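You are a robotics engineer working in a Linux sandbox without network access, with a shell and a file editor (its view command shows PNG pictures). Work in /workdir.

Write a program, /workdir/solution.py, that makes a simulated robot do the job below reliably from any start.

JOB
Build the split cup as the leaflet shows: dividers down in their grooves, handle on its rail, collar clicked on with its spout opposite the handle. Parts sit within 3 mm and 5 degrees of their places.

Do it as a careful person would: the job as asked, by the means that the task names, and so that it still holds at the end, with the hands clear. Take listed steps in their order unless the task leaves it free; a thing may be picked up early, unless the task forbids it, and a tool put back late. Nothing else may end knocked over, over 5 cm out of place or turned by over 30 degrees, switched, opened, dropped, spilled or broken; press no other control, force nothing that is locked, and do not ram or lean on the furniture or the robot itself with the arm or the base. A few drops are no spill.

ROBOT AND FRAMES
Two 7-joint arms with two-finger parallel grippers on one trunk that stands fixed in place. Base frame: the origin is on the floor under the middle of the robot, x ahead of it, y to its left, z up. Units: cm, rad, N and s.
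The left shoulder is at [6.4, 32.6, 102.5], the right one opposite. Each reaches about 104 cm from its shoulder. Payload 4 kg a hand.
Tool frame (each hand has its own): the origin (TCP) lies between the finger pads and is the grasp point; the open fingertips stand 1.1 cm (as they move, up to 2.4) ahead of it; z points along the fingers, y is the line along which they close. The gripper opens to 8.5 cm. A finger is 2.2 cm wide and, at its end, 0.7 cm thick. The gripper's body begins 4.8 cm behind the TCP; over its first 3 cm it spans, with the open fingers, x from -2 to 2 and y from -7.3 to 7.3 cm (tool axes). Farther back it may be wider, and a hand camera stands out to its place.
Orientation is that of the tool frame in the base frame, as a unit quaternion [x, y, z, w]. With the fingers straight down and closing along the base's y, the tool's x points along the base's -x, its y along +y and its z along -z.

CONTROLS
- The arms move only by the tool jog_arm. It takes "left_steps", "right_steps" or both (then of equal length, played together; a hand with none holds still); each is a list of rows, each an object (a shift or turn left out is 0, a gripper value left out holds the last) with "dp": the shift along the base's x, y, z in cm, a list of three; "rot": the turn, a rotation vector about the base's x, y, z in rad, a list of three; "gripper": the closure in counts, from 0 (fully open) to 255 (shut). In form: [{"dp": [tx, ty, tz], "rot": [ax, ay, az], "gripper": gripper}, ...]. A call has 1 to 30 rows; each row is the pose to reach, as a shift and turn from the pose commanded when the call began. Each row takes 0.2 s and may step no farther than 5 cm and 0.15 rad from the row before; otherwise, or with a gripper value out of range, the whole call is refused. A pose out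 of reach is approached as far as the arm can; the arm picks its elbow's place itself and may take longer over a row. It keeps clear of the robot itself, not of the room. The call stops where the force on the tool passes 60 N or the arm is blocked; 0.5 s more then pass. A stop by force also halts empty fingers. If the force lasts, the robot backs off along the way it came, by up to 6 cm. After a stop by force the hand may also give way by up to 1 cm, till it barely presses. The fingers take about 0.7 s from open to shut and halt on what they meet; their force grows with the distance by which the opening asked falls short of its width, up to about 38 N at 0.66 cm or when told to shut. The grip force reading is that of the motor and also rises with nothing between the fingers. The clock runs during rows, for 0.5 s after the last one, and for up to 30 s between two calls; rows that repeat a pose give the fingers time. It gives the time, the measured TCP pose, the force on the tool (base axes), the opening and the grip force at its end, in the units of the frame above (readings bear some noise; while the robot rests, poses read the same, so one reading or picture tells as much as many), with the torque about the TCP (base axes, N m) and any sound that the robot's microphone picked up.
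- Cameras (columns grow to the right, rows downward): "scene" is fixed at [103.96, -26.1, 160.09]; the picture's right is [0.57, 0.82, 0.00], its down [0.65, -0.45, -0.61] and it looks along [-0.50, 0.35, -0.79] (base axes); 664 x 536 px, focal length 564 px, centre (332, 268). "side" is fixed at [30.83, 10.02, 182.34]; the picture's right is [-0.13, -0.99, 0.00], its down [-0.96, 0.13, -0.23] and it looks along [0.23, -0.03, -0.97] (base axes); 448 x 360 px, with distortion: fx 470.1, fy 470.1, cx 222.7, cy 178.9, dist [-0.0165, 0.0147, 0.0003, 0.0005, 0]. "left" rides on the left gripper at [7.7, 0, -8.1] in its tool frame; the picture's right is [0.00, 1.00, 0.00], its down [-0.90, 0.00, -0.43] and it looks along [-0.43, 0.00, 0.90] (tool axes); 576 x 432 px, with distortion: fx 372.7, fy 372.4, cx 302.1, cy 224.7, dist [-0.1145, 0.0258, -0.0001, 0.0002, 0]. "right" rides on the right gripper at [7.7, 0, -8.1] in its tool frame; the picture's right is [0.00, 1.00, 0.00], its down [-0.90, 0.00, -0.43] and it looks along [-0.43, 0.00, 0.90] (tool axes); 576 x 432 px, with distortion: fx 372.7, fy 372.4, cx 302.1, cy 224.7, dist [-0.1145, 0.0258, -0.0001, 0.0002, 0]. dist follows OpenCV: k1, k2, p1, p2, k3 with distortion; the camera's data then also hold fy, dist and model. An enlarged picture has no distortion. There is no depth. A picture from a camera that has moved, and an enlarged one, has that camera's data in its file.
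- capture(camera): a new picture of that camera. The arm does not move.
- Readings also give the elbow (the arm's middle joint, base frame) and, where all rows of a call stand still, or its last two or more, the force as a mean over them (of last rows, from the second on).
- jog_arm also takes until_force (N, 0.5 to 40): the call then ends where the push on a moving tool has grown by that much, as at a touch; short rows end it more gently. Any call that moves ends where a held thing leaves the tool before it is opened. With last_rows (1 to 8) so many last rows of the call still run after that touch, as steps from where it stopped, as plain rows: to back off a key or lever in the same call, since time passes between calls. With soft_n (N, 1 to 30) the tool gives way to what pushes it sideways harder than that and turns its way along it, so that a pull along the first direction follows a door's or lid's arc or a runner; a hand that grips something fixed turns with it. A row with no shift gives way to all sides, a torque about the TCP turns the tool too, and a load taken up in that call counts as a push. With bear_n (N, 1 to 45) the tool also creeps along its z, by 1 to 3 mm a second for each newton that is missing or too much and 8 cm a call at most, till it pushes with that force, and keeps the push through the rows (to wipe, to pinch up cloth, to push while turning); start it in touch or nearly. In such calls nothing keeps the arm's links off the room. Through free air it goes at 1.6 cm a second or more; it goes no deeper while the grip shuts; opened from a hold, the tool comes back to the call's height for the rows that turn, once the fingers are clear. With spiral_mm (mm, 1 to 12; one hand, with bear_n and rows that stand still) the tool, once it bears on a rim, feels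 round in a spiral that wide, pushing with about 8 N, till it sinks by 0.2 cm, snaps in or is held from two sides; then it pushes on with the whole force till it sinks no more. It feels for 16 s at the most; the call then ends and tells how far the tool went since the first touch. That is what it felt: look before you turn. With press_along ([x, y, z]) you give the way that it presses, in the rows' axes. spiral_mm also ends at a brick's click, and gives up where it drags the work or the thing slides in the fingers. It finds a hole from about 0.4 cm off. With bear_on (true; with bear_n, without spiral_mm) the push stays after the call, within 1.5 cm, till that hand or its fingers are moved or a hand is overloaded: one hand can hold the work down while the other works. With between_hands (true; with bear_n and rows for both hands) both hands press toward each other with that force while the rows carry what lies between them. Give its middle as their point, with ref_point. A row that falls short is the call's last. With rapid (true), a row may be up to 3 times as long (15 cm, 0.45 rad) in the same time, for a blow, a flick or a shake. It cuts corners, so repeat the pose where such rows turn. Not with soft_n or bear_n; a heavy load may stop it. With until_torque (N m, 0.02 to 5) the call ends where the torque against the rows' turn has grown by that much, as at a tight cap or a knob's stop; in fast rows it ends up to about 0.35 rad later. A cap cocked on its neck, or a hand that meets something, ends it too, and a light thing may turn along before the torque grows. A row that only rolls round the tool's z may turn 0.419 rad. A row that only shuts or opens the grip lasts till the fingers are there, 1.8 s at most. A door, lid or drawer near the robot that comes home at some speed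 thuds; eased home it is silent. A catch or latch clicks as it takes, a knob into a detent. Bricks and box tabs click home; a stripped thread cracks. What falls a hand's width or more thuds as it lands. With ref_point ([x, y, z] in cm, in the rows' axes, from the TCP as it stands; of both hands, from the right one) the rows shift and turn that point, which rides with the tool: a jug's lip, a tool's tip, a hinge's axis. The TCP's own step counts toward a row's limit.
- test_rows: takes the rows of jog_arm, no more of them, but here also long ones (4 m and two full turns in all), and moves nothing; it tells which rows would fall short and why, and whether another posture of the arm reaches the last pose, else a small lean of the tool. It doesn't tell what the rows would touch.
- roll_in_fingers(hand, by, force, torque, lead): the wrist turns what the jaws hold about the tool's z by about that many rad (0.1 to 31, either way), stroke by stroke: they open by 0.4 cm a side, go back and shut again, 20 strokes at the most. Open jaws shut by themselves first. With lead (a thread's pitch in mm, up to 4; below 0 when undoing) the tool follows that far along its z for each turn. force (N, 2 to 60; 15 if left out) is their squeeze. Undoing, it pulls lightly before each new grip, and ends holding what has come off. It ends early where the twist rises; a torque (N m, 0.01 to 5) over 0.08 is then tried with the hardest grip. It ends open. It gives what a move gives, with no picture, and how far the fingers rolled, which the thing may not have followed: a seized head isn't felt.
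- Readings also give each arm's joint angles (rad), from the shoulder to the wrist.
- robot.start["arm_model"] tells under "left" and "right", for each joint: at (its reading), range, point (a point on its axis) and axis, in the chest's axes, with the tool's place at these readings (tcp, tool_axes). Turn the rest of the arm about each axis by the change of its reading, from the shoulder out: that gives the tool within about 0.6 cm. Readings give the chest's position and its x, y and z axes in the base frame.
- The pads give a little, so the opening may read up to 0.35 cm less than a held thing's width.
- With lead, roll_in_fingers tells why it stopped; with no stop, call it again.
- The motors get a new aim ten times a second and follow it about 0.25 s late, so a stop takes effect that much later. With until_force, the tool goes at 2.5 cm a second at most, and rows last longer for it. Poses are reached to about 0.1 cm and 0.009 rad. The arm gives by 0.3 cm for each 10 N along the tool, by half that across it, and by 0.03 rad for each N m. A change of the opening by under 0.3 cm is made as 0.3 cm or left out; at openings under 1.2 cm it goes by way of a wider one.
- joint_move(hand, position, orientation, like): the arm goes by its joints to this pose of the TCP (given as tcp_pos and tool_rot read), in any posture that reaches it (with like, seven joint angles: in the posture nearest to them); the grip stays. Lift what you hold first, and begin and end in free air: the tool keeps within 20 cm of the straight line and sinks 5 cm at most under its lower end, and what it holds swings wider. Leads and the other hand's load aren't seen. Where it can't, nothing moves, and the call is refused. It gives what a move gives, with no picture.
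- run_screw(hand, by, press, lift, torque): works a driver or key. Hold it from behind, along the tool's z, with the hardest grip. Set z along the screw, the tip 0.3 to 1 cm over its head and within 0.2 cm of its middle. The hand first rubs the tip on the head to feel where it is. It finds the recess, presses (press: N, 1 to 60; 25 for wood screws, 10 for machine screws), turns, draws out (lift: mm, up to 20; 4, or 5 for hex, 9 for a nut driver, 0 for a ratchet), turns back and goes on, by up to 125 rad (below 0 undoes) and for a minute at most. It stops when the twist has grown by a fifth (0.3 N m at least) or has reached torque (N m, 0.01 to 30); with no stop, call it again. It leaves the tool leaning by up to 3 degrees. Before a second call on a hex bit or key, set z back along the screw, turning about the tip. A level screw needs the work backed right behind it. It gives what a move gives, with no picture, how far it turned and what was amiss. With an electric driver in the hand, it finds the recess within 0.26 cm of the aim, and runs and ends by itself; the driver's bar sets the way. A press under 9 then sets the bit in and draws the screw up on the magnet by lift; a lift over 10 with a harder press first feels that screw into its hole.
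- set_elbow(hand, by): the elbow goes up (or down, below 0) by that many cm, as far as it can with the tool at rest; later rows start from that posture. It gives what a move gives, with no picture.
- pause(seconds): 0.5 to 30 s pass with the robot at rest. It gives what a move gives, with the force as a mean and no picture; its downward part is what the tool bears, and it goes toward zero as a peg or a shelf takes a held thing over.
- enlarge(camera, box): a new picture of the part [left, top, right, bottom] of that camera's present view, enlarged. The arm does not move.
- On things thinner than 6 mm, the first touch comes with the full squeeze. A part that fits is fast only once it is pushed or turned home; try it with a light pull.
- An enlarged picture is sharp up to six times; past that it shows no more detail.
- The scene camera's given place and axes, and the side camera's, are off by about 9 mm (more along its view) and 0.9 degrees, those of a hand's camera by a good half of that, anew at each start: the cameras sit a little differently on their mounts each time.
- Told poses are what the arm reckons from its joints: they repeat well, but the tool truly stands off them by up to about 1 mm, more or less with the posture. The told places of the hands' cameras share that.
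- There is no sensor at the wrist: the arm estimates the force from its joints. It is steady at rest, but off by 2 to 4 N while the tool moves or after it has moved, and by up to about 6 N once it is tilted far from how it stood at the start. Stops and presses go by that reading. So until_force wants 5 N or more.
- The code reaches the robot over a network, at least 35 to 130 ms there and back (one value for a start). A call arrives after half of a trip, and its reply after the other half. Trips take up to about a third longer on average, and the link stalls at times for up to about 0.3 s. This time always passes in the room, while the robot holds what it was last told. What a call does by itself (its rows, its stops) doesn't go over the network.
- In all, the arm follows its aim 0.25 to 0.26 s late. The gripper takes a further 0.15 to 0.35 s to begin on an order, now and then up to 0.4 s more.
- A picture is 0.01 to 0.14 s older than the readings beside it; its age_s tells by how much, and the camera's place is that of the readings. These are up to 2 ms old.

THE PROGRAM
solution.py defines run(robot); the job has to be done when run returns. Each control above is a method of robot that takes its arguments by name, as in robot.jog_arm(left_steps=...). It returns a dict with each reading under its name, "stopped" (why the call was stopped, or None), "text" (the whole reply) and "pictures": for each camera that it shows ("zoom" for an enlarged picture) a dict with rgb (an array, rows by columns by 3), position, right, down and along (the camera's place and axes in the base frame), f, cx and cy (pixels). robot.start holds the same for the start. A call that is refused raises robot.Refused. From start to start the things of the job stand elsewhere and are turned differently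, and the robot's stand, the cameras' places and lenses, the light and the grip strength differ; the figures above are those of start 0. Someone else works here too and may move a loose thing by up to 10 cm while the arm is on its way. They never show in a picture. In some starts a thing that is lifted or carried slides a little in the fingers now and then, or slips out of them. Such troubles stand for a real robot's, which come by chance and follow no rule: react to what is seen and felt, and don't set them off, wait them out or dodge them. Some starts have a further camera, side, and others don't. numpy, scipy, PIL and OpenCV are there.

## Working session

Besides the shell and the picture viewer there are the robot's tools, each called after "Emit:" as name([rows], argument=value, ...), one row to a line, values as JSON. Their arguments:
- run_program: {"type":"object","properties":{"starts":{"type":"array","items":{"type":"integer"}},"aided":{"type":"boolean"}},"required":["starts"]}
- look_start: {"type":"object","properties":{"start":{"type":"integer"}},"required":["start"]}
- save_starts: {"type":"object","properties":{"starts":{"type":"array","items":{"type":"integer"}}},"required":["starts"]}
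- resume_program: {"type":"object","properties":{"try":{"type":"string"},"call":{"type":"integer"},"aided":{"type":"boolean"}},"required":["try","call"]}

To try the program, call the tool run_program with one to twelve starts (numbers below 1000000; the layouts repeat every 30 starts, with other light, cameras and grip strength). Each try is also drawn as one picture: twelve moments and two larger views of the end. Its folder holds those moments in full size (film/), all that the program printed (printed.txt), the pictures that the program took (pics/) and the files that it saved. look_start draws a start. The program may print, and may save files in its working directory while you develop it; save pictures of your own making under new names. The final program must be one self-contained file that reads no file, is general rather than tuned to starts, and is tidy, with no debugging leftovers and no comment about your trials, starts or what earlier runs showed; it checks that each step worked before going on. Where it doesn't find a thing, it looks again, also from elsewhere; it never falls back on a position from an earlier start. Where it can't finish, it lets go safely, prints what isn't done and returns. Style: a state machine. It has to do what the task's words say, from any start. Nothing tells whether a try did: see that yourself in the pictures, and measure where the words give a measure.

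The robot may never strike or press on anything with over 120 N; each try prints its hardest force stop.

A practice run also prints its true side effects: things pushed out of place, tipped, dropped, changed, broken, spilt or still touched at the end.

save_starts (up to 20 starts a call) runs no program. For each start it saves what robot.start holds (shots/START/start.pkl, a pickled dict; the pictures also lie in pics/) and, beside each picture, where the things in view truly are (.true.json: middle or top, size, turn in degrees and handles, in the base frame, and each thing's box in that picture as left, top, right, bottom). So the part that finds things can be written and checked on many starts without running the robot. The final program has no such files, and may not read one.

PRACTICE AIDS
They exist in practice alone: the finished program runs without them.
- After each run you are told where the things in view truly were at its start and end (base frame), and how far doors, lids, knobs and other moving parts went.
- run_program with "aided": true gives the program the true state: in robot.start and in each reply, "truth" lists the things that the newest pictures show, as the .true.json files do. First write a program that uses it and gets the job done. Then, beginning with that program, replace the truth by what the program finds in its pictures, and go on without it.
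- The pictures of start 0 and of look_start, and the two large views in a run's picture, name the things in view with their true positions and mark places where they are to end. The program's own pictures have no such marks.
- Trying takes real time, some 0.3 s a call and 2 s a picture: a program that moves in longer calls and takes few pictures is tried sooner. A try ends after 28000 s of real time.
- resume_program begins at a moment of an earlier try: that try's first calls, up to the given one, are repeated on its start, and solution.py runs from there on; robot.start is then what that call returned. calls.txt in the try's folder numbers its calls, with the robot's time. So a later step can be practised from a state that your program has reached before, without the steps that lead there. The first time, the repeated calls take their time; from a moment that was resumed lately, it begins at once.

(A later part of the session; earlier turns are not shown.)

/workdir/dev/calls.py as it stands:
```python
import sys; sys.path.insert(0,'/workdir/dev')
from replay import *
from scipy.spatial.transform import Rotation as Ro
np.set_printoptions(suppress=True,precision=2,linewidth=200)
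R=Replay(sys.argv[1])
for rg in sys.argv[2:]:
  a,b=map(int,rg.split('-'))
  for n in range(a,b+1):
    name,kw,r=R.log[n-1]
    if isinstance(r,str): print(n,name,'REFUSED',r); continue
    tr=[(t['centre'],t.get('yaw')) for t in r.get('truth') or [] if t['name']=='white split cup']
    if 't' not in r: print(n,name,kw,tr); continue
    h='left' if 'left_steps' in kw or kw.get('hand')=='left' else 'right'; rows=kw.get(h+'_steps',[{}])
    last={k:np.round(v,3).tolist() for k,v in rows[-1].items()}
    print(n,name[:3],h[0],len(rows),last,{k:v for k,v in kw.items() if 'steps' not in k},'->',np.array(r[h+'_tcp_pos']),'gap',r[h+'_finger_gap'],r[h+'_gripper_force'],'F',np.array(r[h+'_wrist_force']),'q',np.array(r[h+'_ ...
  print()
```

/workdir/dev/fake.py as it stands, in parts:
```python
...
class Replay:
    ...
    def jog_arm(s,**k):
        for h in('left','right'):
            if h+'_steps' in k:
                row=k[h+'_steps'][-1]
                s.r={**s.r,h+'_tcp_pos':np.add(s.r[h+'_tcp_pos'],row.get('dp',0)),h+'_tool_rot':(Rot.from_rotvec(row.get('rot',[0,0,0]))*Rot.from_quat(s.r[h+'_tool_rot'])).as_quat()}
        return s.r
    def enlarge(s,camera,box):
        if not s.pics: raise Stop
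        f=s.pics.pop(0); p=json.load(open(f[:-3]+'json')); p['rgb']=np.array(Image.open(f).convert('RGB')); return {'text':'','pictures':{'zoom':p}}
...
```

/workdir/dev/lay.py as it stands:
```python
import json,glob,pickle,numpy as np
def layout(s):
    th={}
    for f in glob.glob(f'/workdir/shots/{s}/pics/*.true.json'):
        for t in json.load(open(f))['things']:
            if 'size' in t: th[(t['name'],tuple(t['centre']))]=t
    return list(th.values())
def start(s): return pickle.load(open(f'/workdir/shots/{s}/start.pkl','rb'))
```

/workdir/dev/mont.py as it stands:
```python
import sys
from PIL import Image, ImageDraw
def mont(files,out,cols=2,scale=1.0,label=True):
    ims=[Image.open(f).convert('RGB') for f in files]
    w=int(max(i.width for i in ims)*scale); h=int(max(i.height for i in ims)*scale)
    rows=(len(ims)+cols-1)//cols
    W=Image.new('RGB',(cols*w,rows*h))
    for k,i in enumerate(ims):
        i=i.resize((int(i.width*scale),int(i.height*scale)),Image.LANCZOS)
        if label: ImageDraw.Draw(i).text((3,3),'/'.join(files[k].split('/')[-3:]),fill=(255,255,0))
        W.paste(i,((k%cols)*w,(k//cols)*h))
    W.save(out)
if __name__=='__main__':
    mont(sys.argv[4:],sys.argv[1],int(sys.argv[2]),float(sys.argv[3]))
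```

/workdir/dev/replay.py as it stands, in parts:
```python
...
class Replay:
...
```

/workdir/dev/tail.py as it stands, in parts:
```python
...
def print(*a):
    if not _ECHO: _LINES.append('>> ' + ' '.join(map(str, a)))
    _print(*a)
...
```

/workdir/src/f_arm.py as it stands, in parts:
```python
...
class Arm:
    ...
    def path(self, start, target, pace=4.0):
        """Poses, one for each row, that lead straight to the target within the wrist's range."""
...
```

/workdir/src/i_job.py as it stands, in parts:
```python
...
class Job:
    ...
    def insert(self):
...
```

Emit:
resume_program(try="015_start30", call=138, aided=true)

```text
start 30: the program ran to its end; ended at 225 s after 12 calls; force stops 0; side effects: sc wide0 is still touched; picture: runs/016_start30/film.png
truly, at the start (base frame, cm): white split cup middle [65.1, 11.1, 80.2], turned -109.0 degrees; narrow pink divider middle [57.2, 42.4, 82.2], turned -90.0 degrees; wide teal divider middle [57.1, 30.8, 82.2], turned -90.0 degrees; wide teal divider middle [65.7, 42.4, 82.2], turned -90.0 degrees; narrow pink divider middle [65.6, 30.8, 82.2], turned -90.0 degrees; purple cup handle middle [55.7, -16.7, 79.4], turned -80.0 degrees; grey spout collar middle [67.2, -19.9, 78.2], turned -25.0 degrees; cup parts board middle [59.7, -12.1, 76.4], turned -89.0 degrees; divider stand middle [61.1, 36.6, 77.6], turned -90.0 degrees
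truly, at the end (base frame, cm): white split cup middle [56.2, 6.1, 80.2], turned -116.0 degrees; narrow pink divider middle [57.2, 42.4, 82.2], turned -90.0 degrees; wide teal divider middle [57.3, 6.2, 81.7], turned 64.0 degrees; wide teal divider middle [55.7, 7.0, 81.7], turned 64.0 degrees; narrow pink divider middle [65.6, 30.8, 82.2], turned -90.0 degrees; purple cup handle middle [55.7, -16.7, 79.4], turned -80.0 degrees; grey spout collar middle [67.2, -19.9, 78.2], turned -25.0 degrees; cup parts board middle [59.7, -12.1, 76.4], turned -89.0 degrees; split cup leaflet middle [82.5, 12.0, 89.5], turned -90.0 degrees; divider stand middle [61.1, 36.6, 77.6], turned -90.0 degrees; berry stir stick middle [97.3, 8.1, 83.1], turned -171.0 degrees; berry paint cup middle [97.6, 6.1, 80.6], turned -90.0 degrees; violet paint cup middle [97.6, 15.6, 80.6], turned -90.0 degrees; gold stir stick middle [98.1, -1.1, 83.1], turned -173.0 degrees; violet stir stick middle [98.3, 17.4, 83.1], turned 161.0 degrees; gold paint cup middle [98.4, -3.0, 80.6], turned -90.0 degrees
246 0.24 13.8 [-2.7, -2.7, 2.7] [([55.7, 6.5, 80.2], -117.0, 0)]
238 0.6 0.0 [-2.5, -2.8, 2.5] [([55.9, 6.3, 80.2], -117.0, 0)]
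230 0.8 0.0 [-2.6, -2.8, 2.8] [([55.9, 6.3, 80.2], -117.0, 0)]
222 1.08 0.1 [-2.5, -2.8, 2.7] [([55.9, 6.3, 80.2], -117.0, 0)]
214 1.4 0.0 [-2.5, -2.7, 2.7] [([56.0, 6.3, 80.2], -117.0, 0)]
206 1.68 0.1 [-2.6, -2.9, 2.7] [([56.1, 6.2, 80.2], -117.0, 0)]
198 2.0 0.2 [-2.6, -2.7, 2.6] [([56.2, 6.1, 80.2], -116.0, 0)]
```

```bash
cd /workdir && ls runs/016_start30/pics | tail -12; python3 dev/mont.py /tmp/m.png 2 1.2 $(ls runs/016_start30/pics/*zoom*.png | tail -4)
```

```text
167_zoom.json
167_zoom.png
171_zoom.json
171_zoom.png
172_zoom.json
172_zoom.png
176_zoom.json
176_zoom.png
177_zoom.json
177_zoom.png
```

View /tmp/m.png

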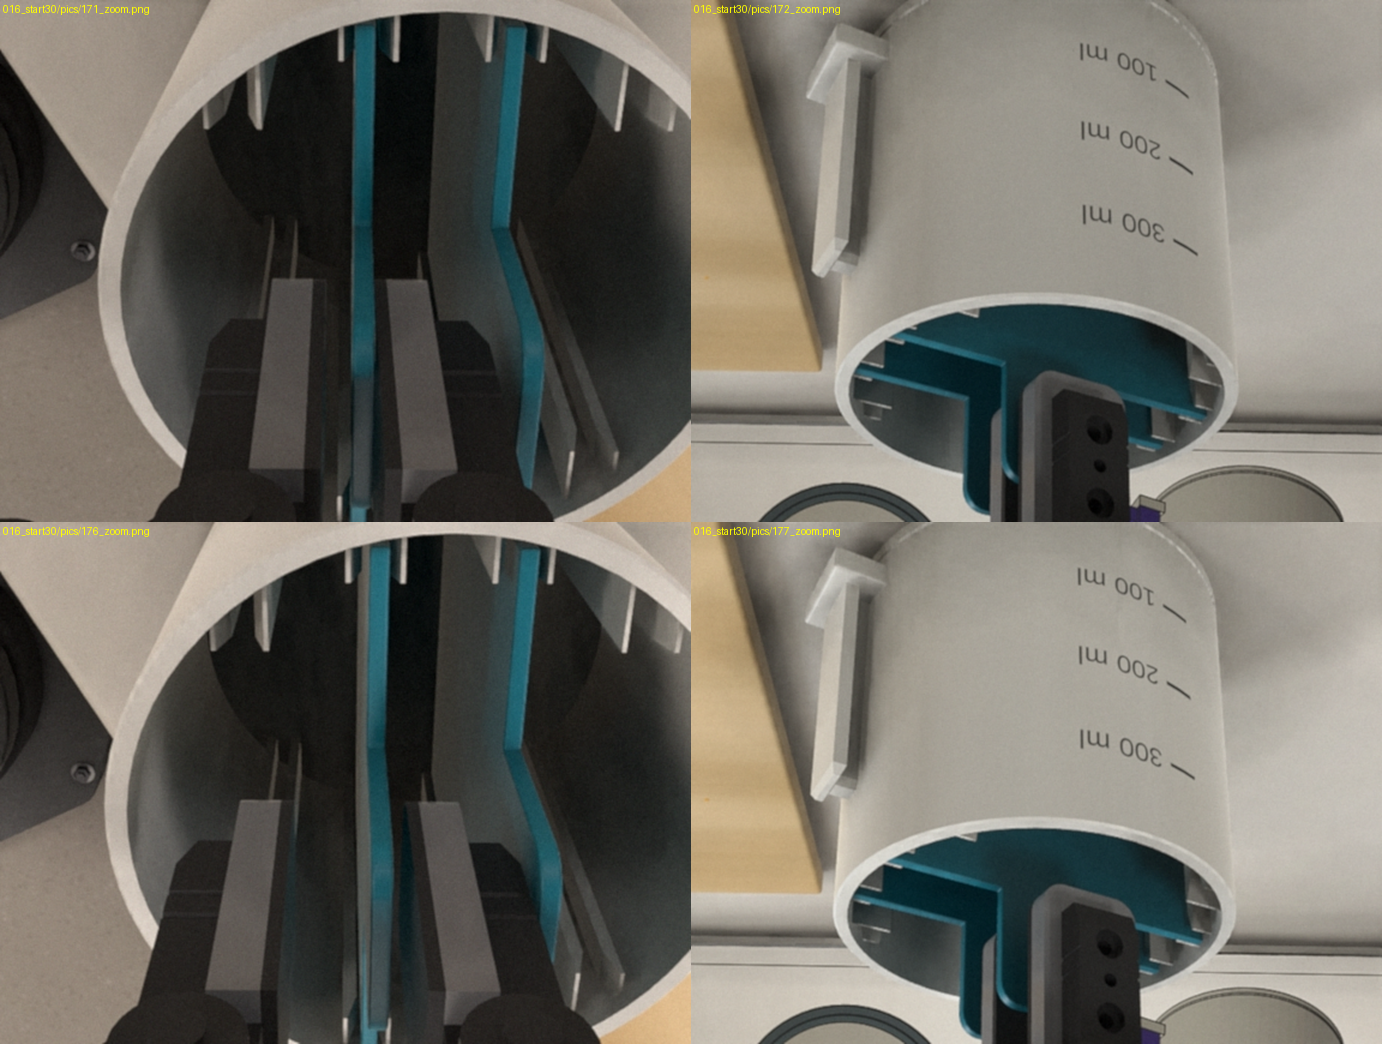

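```bash
cd /workdir && cat > solution.py <<'E'
import numpy as np
def run(robot):
    def cup(r): return [(t['centre'],t.get('yaw'),t.get('tilt')) for t in r.get('truth') or [] if t['name'] in('white split cup','wide teal divider')]
    robot.enlarge(camera='left',box=[170,150,434,348])
    r=robot.jog_arm(left_steps=[{'gripper':238}]*3)
    print(r['t'],r['left_finger_gap'],r['left_gripper_force'],r['left_wrist_force'],cup(r))
    r=robot.jog_arm(left_steps=[{'dp':[0,0,k]} for k in(1,2,3,4)])
    print(r['left_finger_gap'],r['left_gripper_force'],r['left_wrist_force'],cup(r))
    for c in (255,200,100,0):
        robot.jog_arm(left_steps=[{'gripper':c}]*3)
        robot.enlarge(camera='right',box=[120,130,480,400])
    r=robot.test_rows(left_steps=[{'dp':[0,0,5]},{'dp':[40,0,5]}]); print(r.keys(), r['text'])
    r=robot.test_rows(left_steps=[{'dp':[0,0,5]},{'dp':[-10,0,5]}]); print(r.keys(), r['text'])
E
```

```text
(no output)
```

Emit:
resume_program(try="015_start30", call=138, aided=true)

```text
start 30: the program ran to its end; ended at 227 s after 13 calls; force stops 0; side effects: none; picture: runs/017_start30/film.png
truly, at the start (base frame, cm): white split cup middle [65.1, 11.1, 80.2], turned -109.0 degrees; narrow pink divider middle [57.2, 42.4, 82.2], turned -90.0 degrees; wide teal divider middle [57.1, 30.8, 82.2], turned -90.0 degrees; wide teal divider middle [65.7, 42.4, 82.2], turned -90.0 degrees; narrow pink divider middle [65.6, 30.8, 82.2], turned -90.0 degrees; purple cup handle middle [55.7, -16.7, 79.4], turned -80.0 degrees; grey spout collar middle [67.2, -19.9, 78.2], turned -25.0 degrees; cup parts board middle [59.7, -12.1, 76.4], turned -89.0 degrees; divider stand middle [61.1, 36.6, 77.6], turned -90.0 degrees
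truly, at the end (base frame, cm): white split cup middle [55.9, 6.3, 80.2], turned -117.0 degrees; narrow pink divider middle [57.2, 42.4, 82.2], turned -90.0 degrees; wide teal divider middle [56.9, 6.4, 81.7], turned 63.0 degrees; wide teal divider middle [55.3, 7.2, 81.7], turned 63.0 degrees; narrow pink divider middle [65.6, 30.8, 82.2], turned -90.0 degrees; purple cup handle middle [55.7, -16.7, 79.4], turned -80.0 degrees; grey spout collar middle [67.2, -19.9, 78.2], turned -25.0 degrees; cup parts board middle [59.7, -12.1, 76.4], turned -89.0 degrees; split cup leaflet middle [82.5, 12.0, 89.5], turned -90.0 degrees; divider stand middle [61.1, 36.6, 77.6], turned -90.0 degrees; berry stir stick middle [97.3, 8.1, 83.1], turned -171.0 degrees; berry paint cup middle [97.6, 6.1, 80.6], turned -90.0 degrees; gold stir stick middle [98.1, -1.1, 83.1], turned -173.0 degrees; violet paint cup middle [97.6, 15.6, 80.6], turned -90.0 degrees
218.0 0.56 0.0 [-2.6, -3.0, 2.7] [([55.9, 6.3, 80.2], -117.0, 0), ([56.9, 6.4, 81.7], 63.0, 0), ([55.3, 7.2, 81.7], 63.0, 0)]
0.56 0.0 [-1.0, -2.1, -0.2] [([55.9, 6.3, 80.2], -117.0, 0), ([56.9, 6.4, 81.7], 63.0, 0), ([55.3, 7.2, 81.7], 63.0, 0)]
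dict_keys(['stopped', 'text', 'left hand would fall short', 'truth', 'pictures']) left hand would fall short: row 2 (row 2: joint 4 at its end (1 is at the shoulder); short by 24.8 cm and 0.0 rad; no clear posture reaches the last pose from here)
dict_keys(['stopped', 'text', 'every row is in reach', 'truth', 'pictures']) every row is in reach
```

```bash
cd /workdir && python3 dev/mont.py /tmp/m.png 2 1.2 $(ls runs/017_start30/pics/*zoom*.png | tail -4)
```

```text
(no output)
```

View /tmp/m.png

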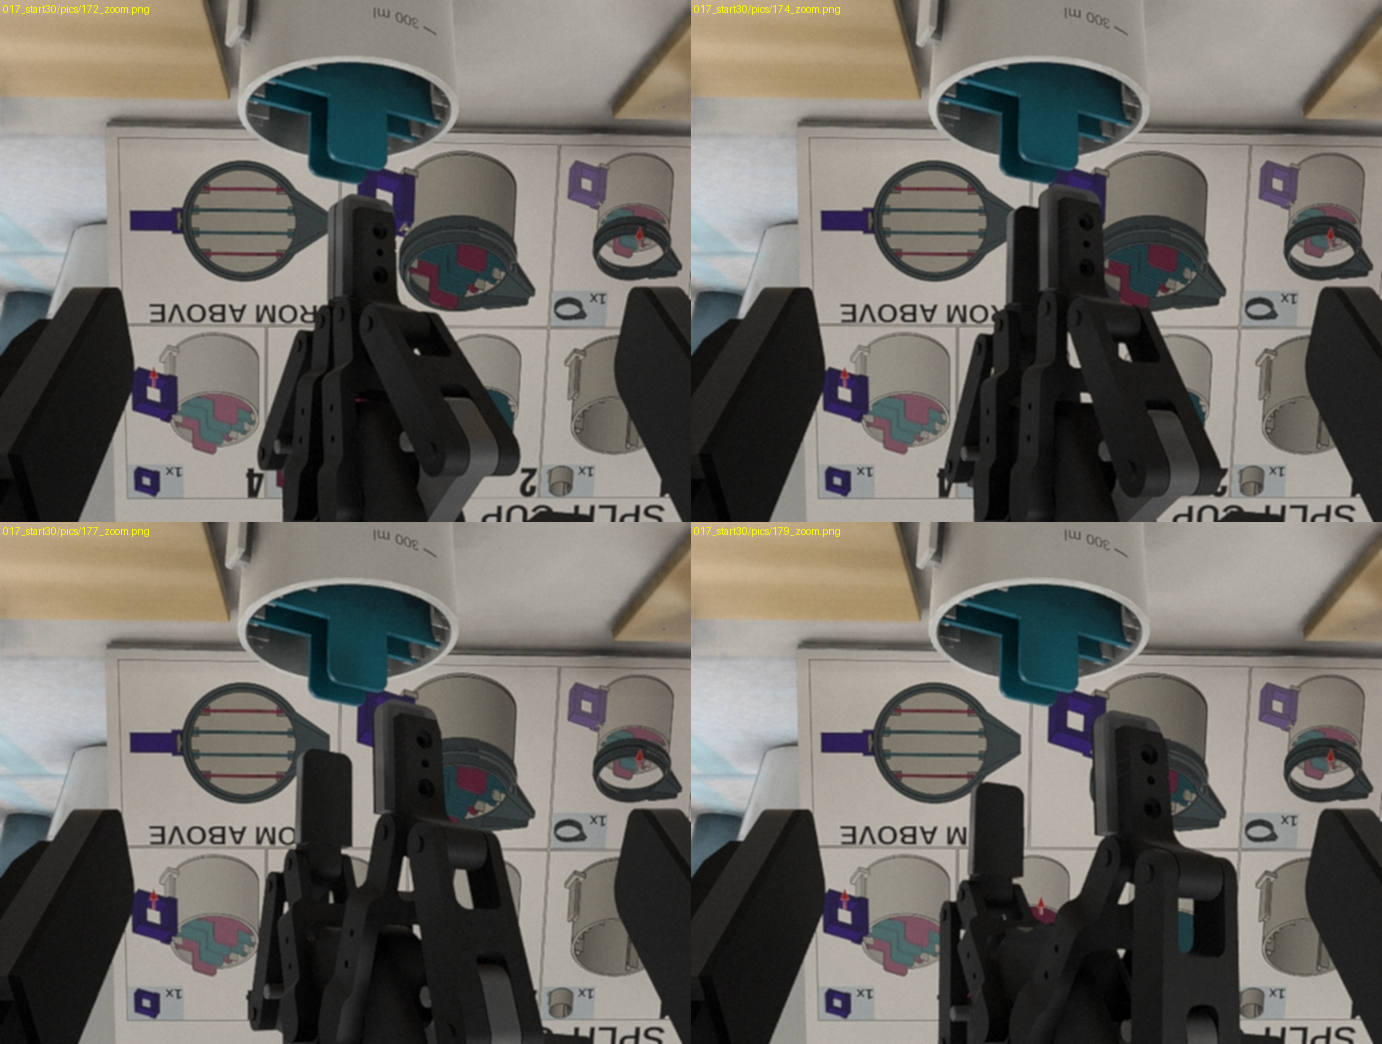

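```bash
cd /workdir && python3 dev/calls.py 015 78-85 99-104 125-131 186-192 | cut -c1-260; cat dev/fake.py
```

```text
78 jog l 5 {'dp': [0.0, 0.0, 2.9], 'rot': [0.0, -0.0, -0.0]} {} -> [57.19 30.84 90.84] gap 0.24 26.6 F [-0.6 -2.8  0.2] q [0.14 1.07 1.41] [([55.8, 6.4, 80.2], -117.0)]  []
79 jog l 2 {'dp': [0.0, 0.0, 5.124], 'rot': [0.0, -0.0, -0.0]} {} -> [57.1  30.84 95.99] gap 0.24 26.1 F [ 0.  -1.9  1.4] q [0.13 1.21 1.42] [([55.8, 6.4, 80.2], -117.0)]  []
80 jog l 20 {'dp': [-0.328, -23.123, 2.498], 'rot': [0.008, -0.008, 2.541]} {} -> [56.83  7.72 98.4 ] gap 0.24 26.2 F [-2.7  0.5  2.3] q [-0.24  1.4  -1.27] [([55.8, 6.4, 80.2], -117.0)]  []
81 jog l 1 {'dp': [-0.016, -1.156, 0.125], 'rot': [-0.0, -0.0, 0.127]} {} -> [56.83  6.65 98.58] gap 0.24 25.7 F [-2.6 -2.2  2.2] q [-0.26  1.42 -1.4 ] [([55.8, 6.4, 80.2], -117.0)]  []
82 jog l 1 {'dp': [-0.075, -0.089, 0.033], 'rot': [-0.002, -0.008, 0.008]} {} -> [56.74  6.49 98.53] gap 0.24 26.5 F [-2.  -2.5  1.4] q [-0.26  1.4  -1.42] [([55.8, 6.4, 80.2], -117.0)]  []
83 jog r 3 {'gripper': 0} {} -> [ 36.06 -46.05 107.96] gap 8.53 0.0 F [-2.   1.3 -1. ] q [0.   1.4  2.33] [([55.8, 6.4, 80.2], -117.0)]  []
84 jog r 14 {'dp': [7.818, 52.091, -11.4], 'rot': [-0.431, -0.656, 1.212]} {} -> [43.97  5.96 96.56] gap 8.53 0.0 F [-1.7  2.5  0.4] q [1.26 0.99 1.15] [([55.8, 6.4, 80.2], -117.0)]  []
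85 jog l 1 {'dp': [0.005, 0.071, 0.043], 'rot': [0.005, 0.003, -0.001]} {} -> [56.77  6.5  98.55] gap 0.24 26.4 F [-1.3 -2.6  1.6] q [-0.25  1.41 -1.42] [([55.8, 6.4, 80.2], -117.0)]  []

99 enlarge {'camera': 'right', 'box': [211, 71, 412, 222]} [([55.7, 6.4, 80.2], -117.0)]
100 jog r 14 {'dp': [-7.95, -51.98, 11.434], 'rot': [0.43, 0.656, -1.208]} {} -> [ 35.93 -46.03 107.98] gap 8.53 0.1 F [ 0.6  2.7 -0.7] q [-0.01  1.39  2.35] [([55.7, 6.4, 80.2], -117.0)]  []
101 jog l 20 {'dp': [2.792, 30.364, 4.839], 'rot': [-0.287, -0.384, 2.488]} {} -> [59.51 36.76 95.93] gap 1.2 0.1 F [-2.3 -4.3  3. ] q [-0.76  0.94 -2.96] [([55.7, 6.4, 80.2], -117.0)]  []
102 jog l 1 {'dp': [0.14, 1.518, 0.242], 'rot': [-0.028, -0.041, 0.117]} {} -> [59.69 38.27 96.09] gap 1.2 0.1 F [-2.3 -4.   1.8] q [-0.85  0.97 -2.98] [([55.7, 6.4, 80.2], -117.0)]  []
103 enlarge {'camera': 'left', 'box': [148, 89, 424, 296]} [([55.7, 6.4, 80.2], -117.0)]
104 jog l 20 {'dp': [3.232, 0.158, 0.693], 'rot': [0.579, 0.578, -2.432]} {} -> [62.93 38.44 96.81] gap 1.2 0.1 F [-0.7 -3.9  1.8] q [-0.27  1.08 -0.92] [([55.7, 6.4, 80.2], -117.0)]  []

125 jog l 3 {'dp': [0.0, 0.0, 11.244], 'rot': [0.0, -0.0, 0.0]} {} -> [ 65.65  42.55 101.95] gap 0.24 26.3 F [-3.4 -3.   1.7] q [0.02 1.57 1.72] [([55.7, 6.4, 80.2], -117.0)]  []
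126 jog l 20 {'dp': [-9.913, -33.516, 0.013], 'rot': [0.01, 0.004, 2.537]} {} -> [ 55.84   9.11 101.93] gap 0.24 26.1 F [-0.6 -1.3  1.7] q [-0.28  1.48 -1.22] [([55.7, 6.4, 80.2], -117.0)]  []
127 jog l 1 {'dp': [-0.496, -1.676, 0.001], 'rot': [0.001, 0.0, 0.127]} {} -> [ 55.29   7.39 102.05] gap 0.24 25.8 F [ 0.  -1.4  1.6] q [-0.29  1.48 -1.37] [([55.7, 6.4, 80.2], -117.0)]  []
128 jog l 1 {'dp': [-0.049, -0.031, -3.628], 'rot': [-0.003, 0.002, 0.004]} {} -> [55.25  7.35 98.35] gap 0.24 25.7 F [-1.2 -2.4  1.3] q [-0.33  1.4  -1.35] [([55.7, 6.4, 80.2], -117.0)]  []
129 jog r 3 {'gripper': 0} {} -> [ 35.9  -45.93 107.99] gap 8.53 0.1 F [-0.8  0.3 -0.6] q [0.   1.39 2.33] [([55.7, 6.4, 80.2], -117.0)]  []
130 jog r 14 {'dp': [6.402, 52.863, -11.621], 'rot': [-0.432, -0.651, 1.209]} {} -> [42.37  6.83 96.31] gap 8.53 0.1 F [-2.4  2.4  0.7] q [1.25 1.03 1.13] [([55.7, 6.4, 80.2], -117.0)]  []
131 jog l 1 {'dp': [-0.029, -0.001, 0.052], 'rot': [0.002, -0.006, -0.005]} {} -> [55.23  7.33 98.45] gap 0.24 26.1 F [-1.5 -2.8  0.4] q [-0.32  1.39 -1.35] [([55.7, 6.4, 80.2], -117.0)]  []

186 jog l 3 {'dp': [0.0, 0.0, 11.049], 'rot': [0.0, -0.0, 0.0]} {} -> [ 57.12  42.52 101.8 ] gap 0.24 25.8 F [-1.  -3.7  2.1] q [-0.01  1.37  1.77] [([56.0, 6.3, 80.2], -116.0)]  []
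187 jog l 20 {'dp': [1.374, -35.091, 0.056], 'rot': [-0.002, -0.001, 2.559]} {} -> [ 58.53   7.35 101.83] gap 0.24 25.8 F [-2.2 -0.9  1.7] q [-0.36  1.55 -1.22] [([56.0, 6.3, 80.2], -116.0)]  []
188 jog l 1 {'dp': [0.069, -1.755, 0.003], 'rot': [-0.0, 0.0, 0.128]} {} -> [ 58.59   5.68 101.83] gap 0.24 25.8 F [-2.9 -3.1  2.4] q [-0.39  1.57 -1.38] [([56.0, 6.3, 80.2], -116.0)]  []
189 jog l 1 {'dp': [-0.027, -0.005, -3.322], 'rot': [0.003, 0.002, 0.002]} {} -> [58.57  5.63 98.53] gap 0.24 26.2 F [-1.4 -2.5  2.6] q [-0.39  1.48 -1.36] [([56.0, 6.3, 80.2], -116.0)]  []
190 jog r 3 {'gripper': 0} {} -> [ 36.06 -45.93 107.92] gap 8.53 0.1 F [-2.2  1.7 -1.4] q [0.57 1.6  1.61] [([56.0, 6.3, 80.2], -116.0)]  []
191 jog r 14 {'dp': [9.621, 50.846, -11.465], 'rot': [-0.426, -0.662, 1.231]} {} -> [45.66  4.83 96.39] gap 8.53 0.1 F [-2.3  2.1  0.2] q [1.46 1.21 1.11] [([56.0, 6.3, 80.2], -116.0)]  []
192 jog l 1 {'dp': [0.013, 0.015, 0.028], 'rot': [-0.002, -0.001, 0.004]} {} -> [58.55  5.65 98.49] gap 0.24 26.5 F [-2.1 -1.5  1.7] q [-0.39  1.48 -1.36] [([56.0, 6.3, 80.2], -116.0)]  []

"""Kinematic stand-in: perfect moves, survey pictures from a recorded run; stops at the first close-up."""
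import sys,pickle,glob,json,numpy as np,time
sys.path.insert(0,'/workdir/dev')
from replay import load
from lay import start,layout
from PIL import Image
from scipy.spatial.transform import Rotation as Rot
class Refused(Exception): pass
class Stop(BaseException): pass
class Replay:
    Refused=Refused
    def __init__(s,run):
        s.start=start(int(run.split('start')[1])%30); s.r={k:v for k,v in s.start.items() if k not in('pictures','arm_model')}; s.r['text']=''
        s.pics=sorted(glob.glob(f'/workdir/runs/{run}/pics/*zoom.png'))[:6]
    def joint_move(s,hand,position,orientation,like):
        s.r={**s.r,hand+'_tcp_pos':position,hand+'_tool_rot':orientation,hand+'_joint angles':like,hand+'_elbow':[10,33*(1 if hand=='left' else -1),144]}; return s.r
    def jog_arm(s,**k):
        for h in('left','right'):
            if h+'_steps' in k:
                row=k[h+'_steps'][-1]
                s.r={**s.r,h+'_tcp_pos':np.add(s.r[h+'_tcp_pos'],row.get('dp',0)),h+'_tool_rot':(Rot.from_rotvec(row.get('rot',[0,0,0]))*Rot.from_quat(s.r[h+'_tool_rot'])).as_quat()}
        return s.r
    def enlarge(s,camera,box):
        if not s.pics: raise Stop
        f=s.pics.pop(0); p=json.load(open(f[:-3]+'json')); p['rgb']=np.array(Image.open(f).convert('RGB')); return {'text':'','pictures':{'zoom':p}}
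if __name__=='__main__':
    G=load()
    try: G['run'](Replay(sys.argv[1]))
    except Stop: print('stop')
```

```bash
cd /workdir && cat > /tmp/d3.py <<'E'
import sys; sys.path.insert(0,'/workdir/dev')
from replay import *
from scipy.spatial.transform import Rotation as Ro
np.set_printoptions(suppress=True,precision=2,linewidth=200)
R=Replay('015'); cmd={}
for n,(name,kw,r) in enumerate(R.log,1):
    if name=='joint_move': cmd[kw['hand']]=[np.array(kw['position'],float),Ro.from_quat(kw['orientation'])]
    if name=='jog_arm':
        h='left' if 'left_steps' in kw else 'right'; row=kw[h+'_steps'][-1]
        m=np.array(r[h+'_tcp_pos']); q=Ro.from_quat(r[h+'_tool_rot'])
        if r['stopped'] or 'out of reach' in r['text']:
            print(n,'STOP',r['stopped']); cmd[h]=[m,q]; continue
        cmd[h]=[cmd[h][0]+row.get('dp',0),Ro.from_rotvec(row.get('rot',[0,0,0]))*cmd[h][1]]
        if h=='left' and (66<n<141 or 190<n<210): print(n,h[0],np.array(row.get('dp',[0,0,0])),'err',m-cmd[h][0],np.degrees((q*cmd[h][1].inv()).as_rotvec()))
E
python3 /tmp/d3.py
```

```text
43 STOP stopped in row 8 (left hand): the force on the tool changed by as much as was asked; the commanded pose now lies on the row's line, as far along as the tool got
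68 l [0 0 0] err [0.03 0.05 0.02] [ 0.2  -0.31 -0.  ]
69 l [ 0.07  3.75 -5.65] err [ 0.01 -0.08  0.04] [ 0.09 -0.02 -0.09]
71 l [-0.    0.14 -0.01] err [ 0.   -0.02 -0.02] [-0.13 -0.09  0.13]
72 l [ 0.01 -0.06  0.06] err [ 0.    0.04 -0.07] [-0.13 -0.09  0.13]
73 l [-0.   -0.06  0.05] err [ 0.05 -0.01  0.  ] [-0.13 -0.09  0.13]
74 l [-0.05  0.05 -0.07] err [0.03 0.07 0.01] [-0.13  0.07  0.13]
75 l [ 0.03 -0.08 -0.01] err [ 0.05  0.02 -0.05] [-0.13 -0.09  0.13]
76 l [-0.03  0.06 -3.94] err [0.09 0.02 0.  ] [0.14 0.15 0.34]
77 l [0 0 0] err [ 0.09  0.02 -0.01] [ 0.14 -0.01  0.34]
78 l [0.  0.  2.9] err [ 0.06 -0.01  0.04] [ 0.14 -0.01  0.34]
79 l [0.   0.   5.12] err [-0.03 -0.01  0.07] [-0.02  0.15  0.34]
80 l [ -0.33 -23.12   2.5 ] err [ 0.03 -0.   -0.02] [0.11 0.21 0.12]
81 l [-0.02 -1.16  0.12] err [0.04 0.08 0.04] [ 0.06  0.33 -0.12]
82 l [-0.07 -0.09  0.03] err [ 0.03  0.01 -0.05] [-0.08  0.11 -0.07]
85 l [0.01 0.07 0.04] err [ 0.05 -0.05 -0.07] [ 0.07  0.07 -0.02]
88 l [ 0.05 -0.13 -2.5 ] err [ 0.05 -0.   -0.03] [-0.07  0.21  0.35]
91 l [ 0.01 -0.05 -0.11] err [0.06 0.05 0.  ] [-0.27  0.16  0.31]
92 l [-0.02 -0.02 -0.03] err [-0.03  0.03  0.02] [-0.27  0.16  0.31]
93 l [ 0.1   0.02 -0.02] err [-0.03  0.05 -0.04] [-0.27  0.16  0.31]
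94 l [-0.02 -0.04 -1.73] err [ 0.07  0.03 -0.05] [-0.02  0.25  0.27]
95 l [-0.1   0.01 -7.19] err [ 0.07 -0.    0.35] [0.07 0.38 0.13]
96 l [0 0 0] err [ 0.06 -0.01  0.36] [0.23 0.35 0.23]
97 l [ 0.03 -0.    4.  ] err [0.04 0.   0.01] [0.23 0.35 0.23]
101 l [ 2.79 30.36  4.84] err [-0.04  0.04  0.06] [-0.06 -0.26  0.39]
102 l [0.14 1.52 0.24] err [ 0.    0.03 -0.02] [ 0.15 -0.14 -0.08]
104 l [3.23 0.16 0.69] err [0.01 0.04 0.01] [-0.17  0.09 -0.04]
105 l [3.23 0.16 0.69] err [0.06 0.04 0.03] [ 0.41 -0.23  0.17]
106 l [0.16 0.01 0.03] err [-0.07  0.07 -0.03] [-0.33 -0.14  0.23]
109 l [0 0 0] err [ 0.05 -0.03 -0.07] [-0.01 -0.11 -0.09]
110 l [-0.65  3.99 -5.65] err [ 0.04 -0.06 -0.04] [ 0.23 -0.13  0.3 ]
112 l [-0.03  0.05 -0.03] err [ 0.02 -0.01  0.02] [ 0.07 -0.13  0.3 ]
113 l [ 0.02 -0.06 -0.05] err [ 0.    0.04 -0.02] [ 0.07 -0.13  0.3 ]
114 l [ 0.01 -0.05 -3.96] err [-0.02 -0.06 -0.01] [ 0.16 -0.06 -0.03]
115 l [ 0.02  0.1  -0.  ] err [-0.01  0.01  0.04] [0.25 0.01 0.14]
116 l [-0.01 -0.06 -0.05] err [ 0.02 -0.04  0.04] [0.25 0.01 0.14]
117 l [-0.03  0.05  0.01] err [0.   0.03 0.05] [0.25 0.01 0.14]
118 l [ 0.02 -0.06 -0.01] err [ 0.05 -0.02 -0.03] [0.25 0.01 0.14]
119 l [-0.05  0.05  0.09] err [ 0.05  0.04 -0.02] [0.25 0.01 0.14]
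120 l [-0.   -0.06 -0.01] err [ 0.05  0.1  -0.02] [0.25 0.01 0.14]
121 l [-0.   -0.05  0.01] err [-0.01  0.01  0.  ] [0.25 0.01 0.14]
122 l [ 0.07  0.09 -0.02] err [ 0.05 -0.04  0.01] [0.25 0.01 0.14]
123 l [0 0 0] err [ 0.04 -0.04  0.  ] [0.25 0.01 0.14]
124 l [0.  0.  2.9] err [0.08 0.01 0.01] [ 0.25 -0.15  0.14]
125 l [ 0.    0.   11.24] err [-0.02  0.03  0.  ] [0.09 0.01 0.14]
126 l [ -9.91 -33.52   0.01] err [ 0.08  0.1  -0.03] [-0.11  0.31  0.3 ]
127 l [-0.5  -1.68  0.  ] err [0.02 0.06 0.09] [ 0.08 -0.1  -0.09]
128 l [-0.05 -0.03 -3.63] err [0.03 0.05 0.01] [-0.06  0.26  0.19]
131 l [-0.03 -0.    0.05] err [0.04 0.03 0.06] [-0.05  0.16  0.06]
134 l [-0.03 -0.09 -2.49] err [ 0.02  0.02 -0.  ] [-0.01  0.01 -0.01]
137 l [-0.07 -0.01 -1.75] err [ 0.    0.01 -0.02] [-0.07  0.12 -0.16]
138 l [ 0.01  0.01 -7.18] err [0.03 0.03 0.34] [-0.08  0.13  0.21]
139 l [0 0 0] err [0.02 0.03 0.34] [-0.14  0.23  0.21]
140 l [ 0.01 -0.    4.  ] err [0.05 0.11 0.01] [-0.14  0.23  0.21]
143 STOP None
192 l [0.01 0.01 0.03] err [-0.01  0.05 -0.03] [ 0.2   0.22 -0.19]
195 l [-0.05 -0.14 -2.52] err [-0.05  0.02 -0.03] [ 0.14 -0.01  0.19]
198 l [ 0.04 -0.01 -0.02] err [0.06 0.06 0.01] [-0.05  0.37  0.36]
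199 l [-0.11 -0.04 -0.04] err [ 0.01  0.06 -0.01] [-0.    0.36  0.02]
200 l [0.05 0.01 0.02] err [0.05 0.07 0.02] [0.04 0.35 0.19]
201 l [-0.04 -0.02 -0.03] err [-0.01  0.04  0.03] [0.04 0.35 0.19]
202 l [ 0.06  0.03 -0.01] err [0.05 0.08 0.04] [0.04 0.35 0.19]
203 l [-0.06 -0.03 -0.01] err [-0.01  0.04  0.07] [0.04 0.35 0.19]
204 l [ 0.06  0.04 -0.03] err [0.05 0.06 0.05] [0.04 0.35 0.19]
205 l [-0.06 -0.01  0.03] err [-0.01  0.02  0.09] [0.04 0.35 0.19]
206 l [ 0.03  0.05 -1.84] err [-0.01  0.08  0.02] [0.09 0.34 0.36]
207 l [-0.01 -0.06 -7.13] err [0.02 0.09 0.39] [0.14 0.33 0.02]
208 l [0 0 0] err [0.01 0.08 0.4 ] [0.14 0.33 0.02]
209 l [ 0.   -0.01  4.  ] err [-0.    0.03  0.04] [0.2  0.24 0.02]
278 STOP stopped in row 9 (left hand): the force on the tool changed by as much as was asked; the commanded pose now lies on the row's line, as far along as the tool got
```

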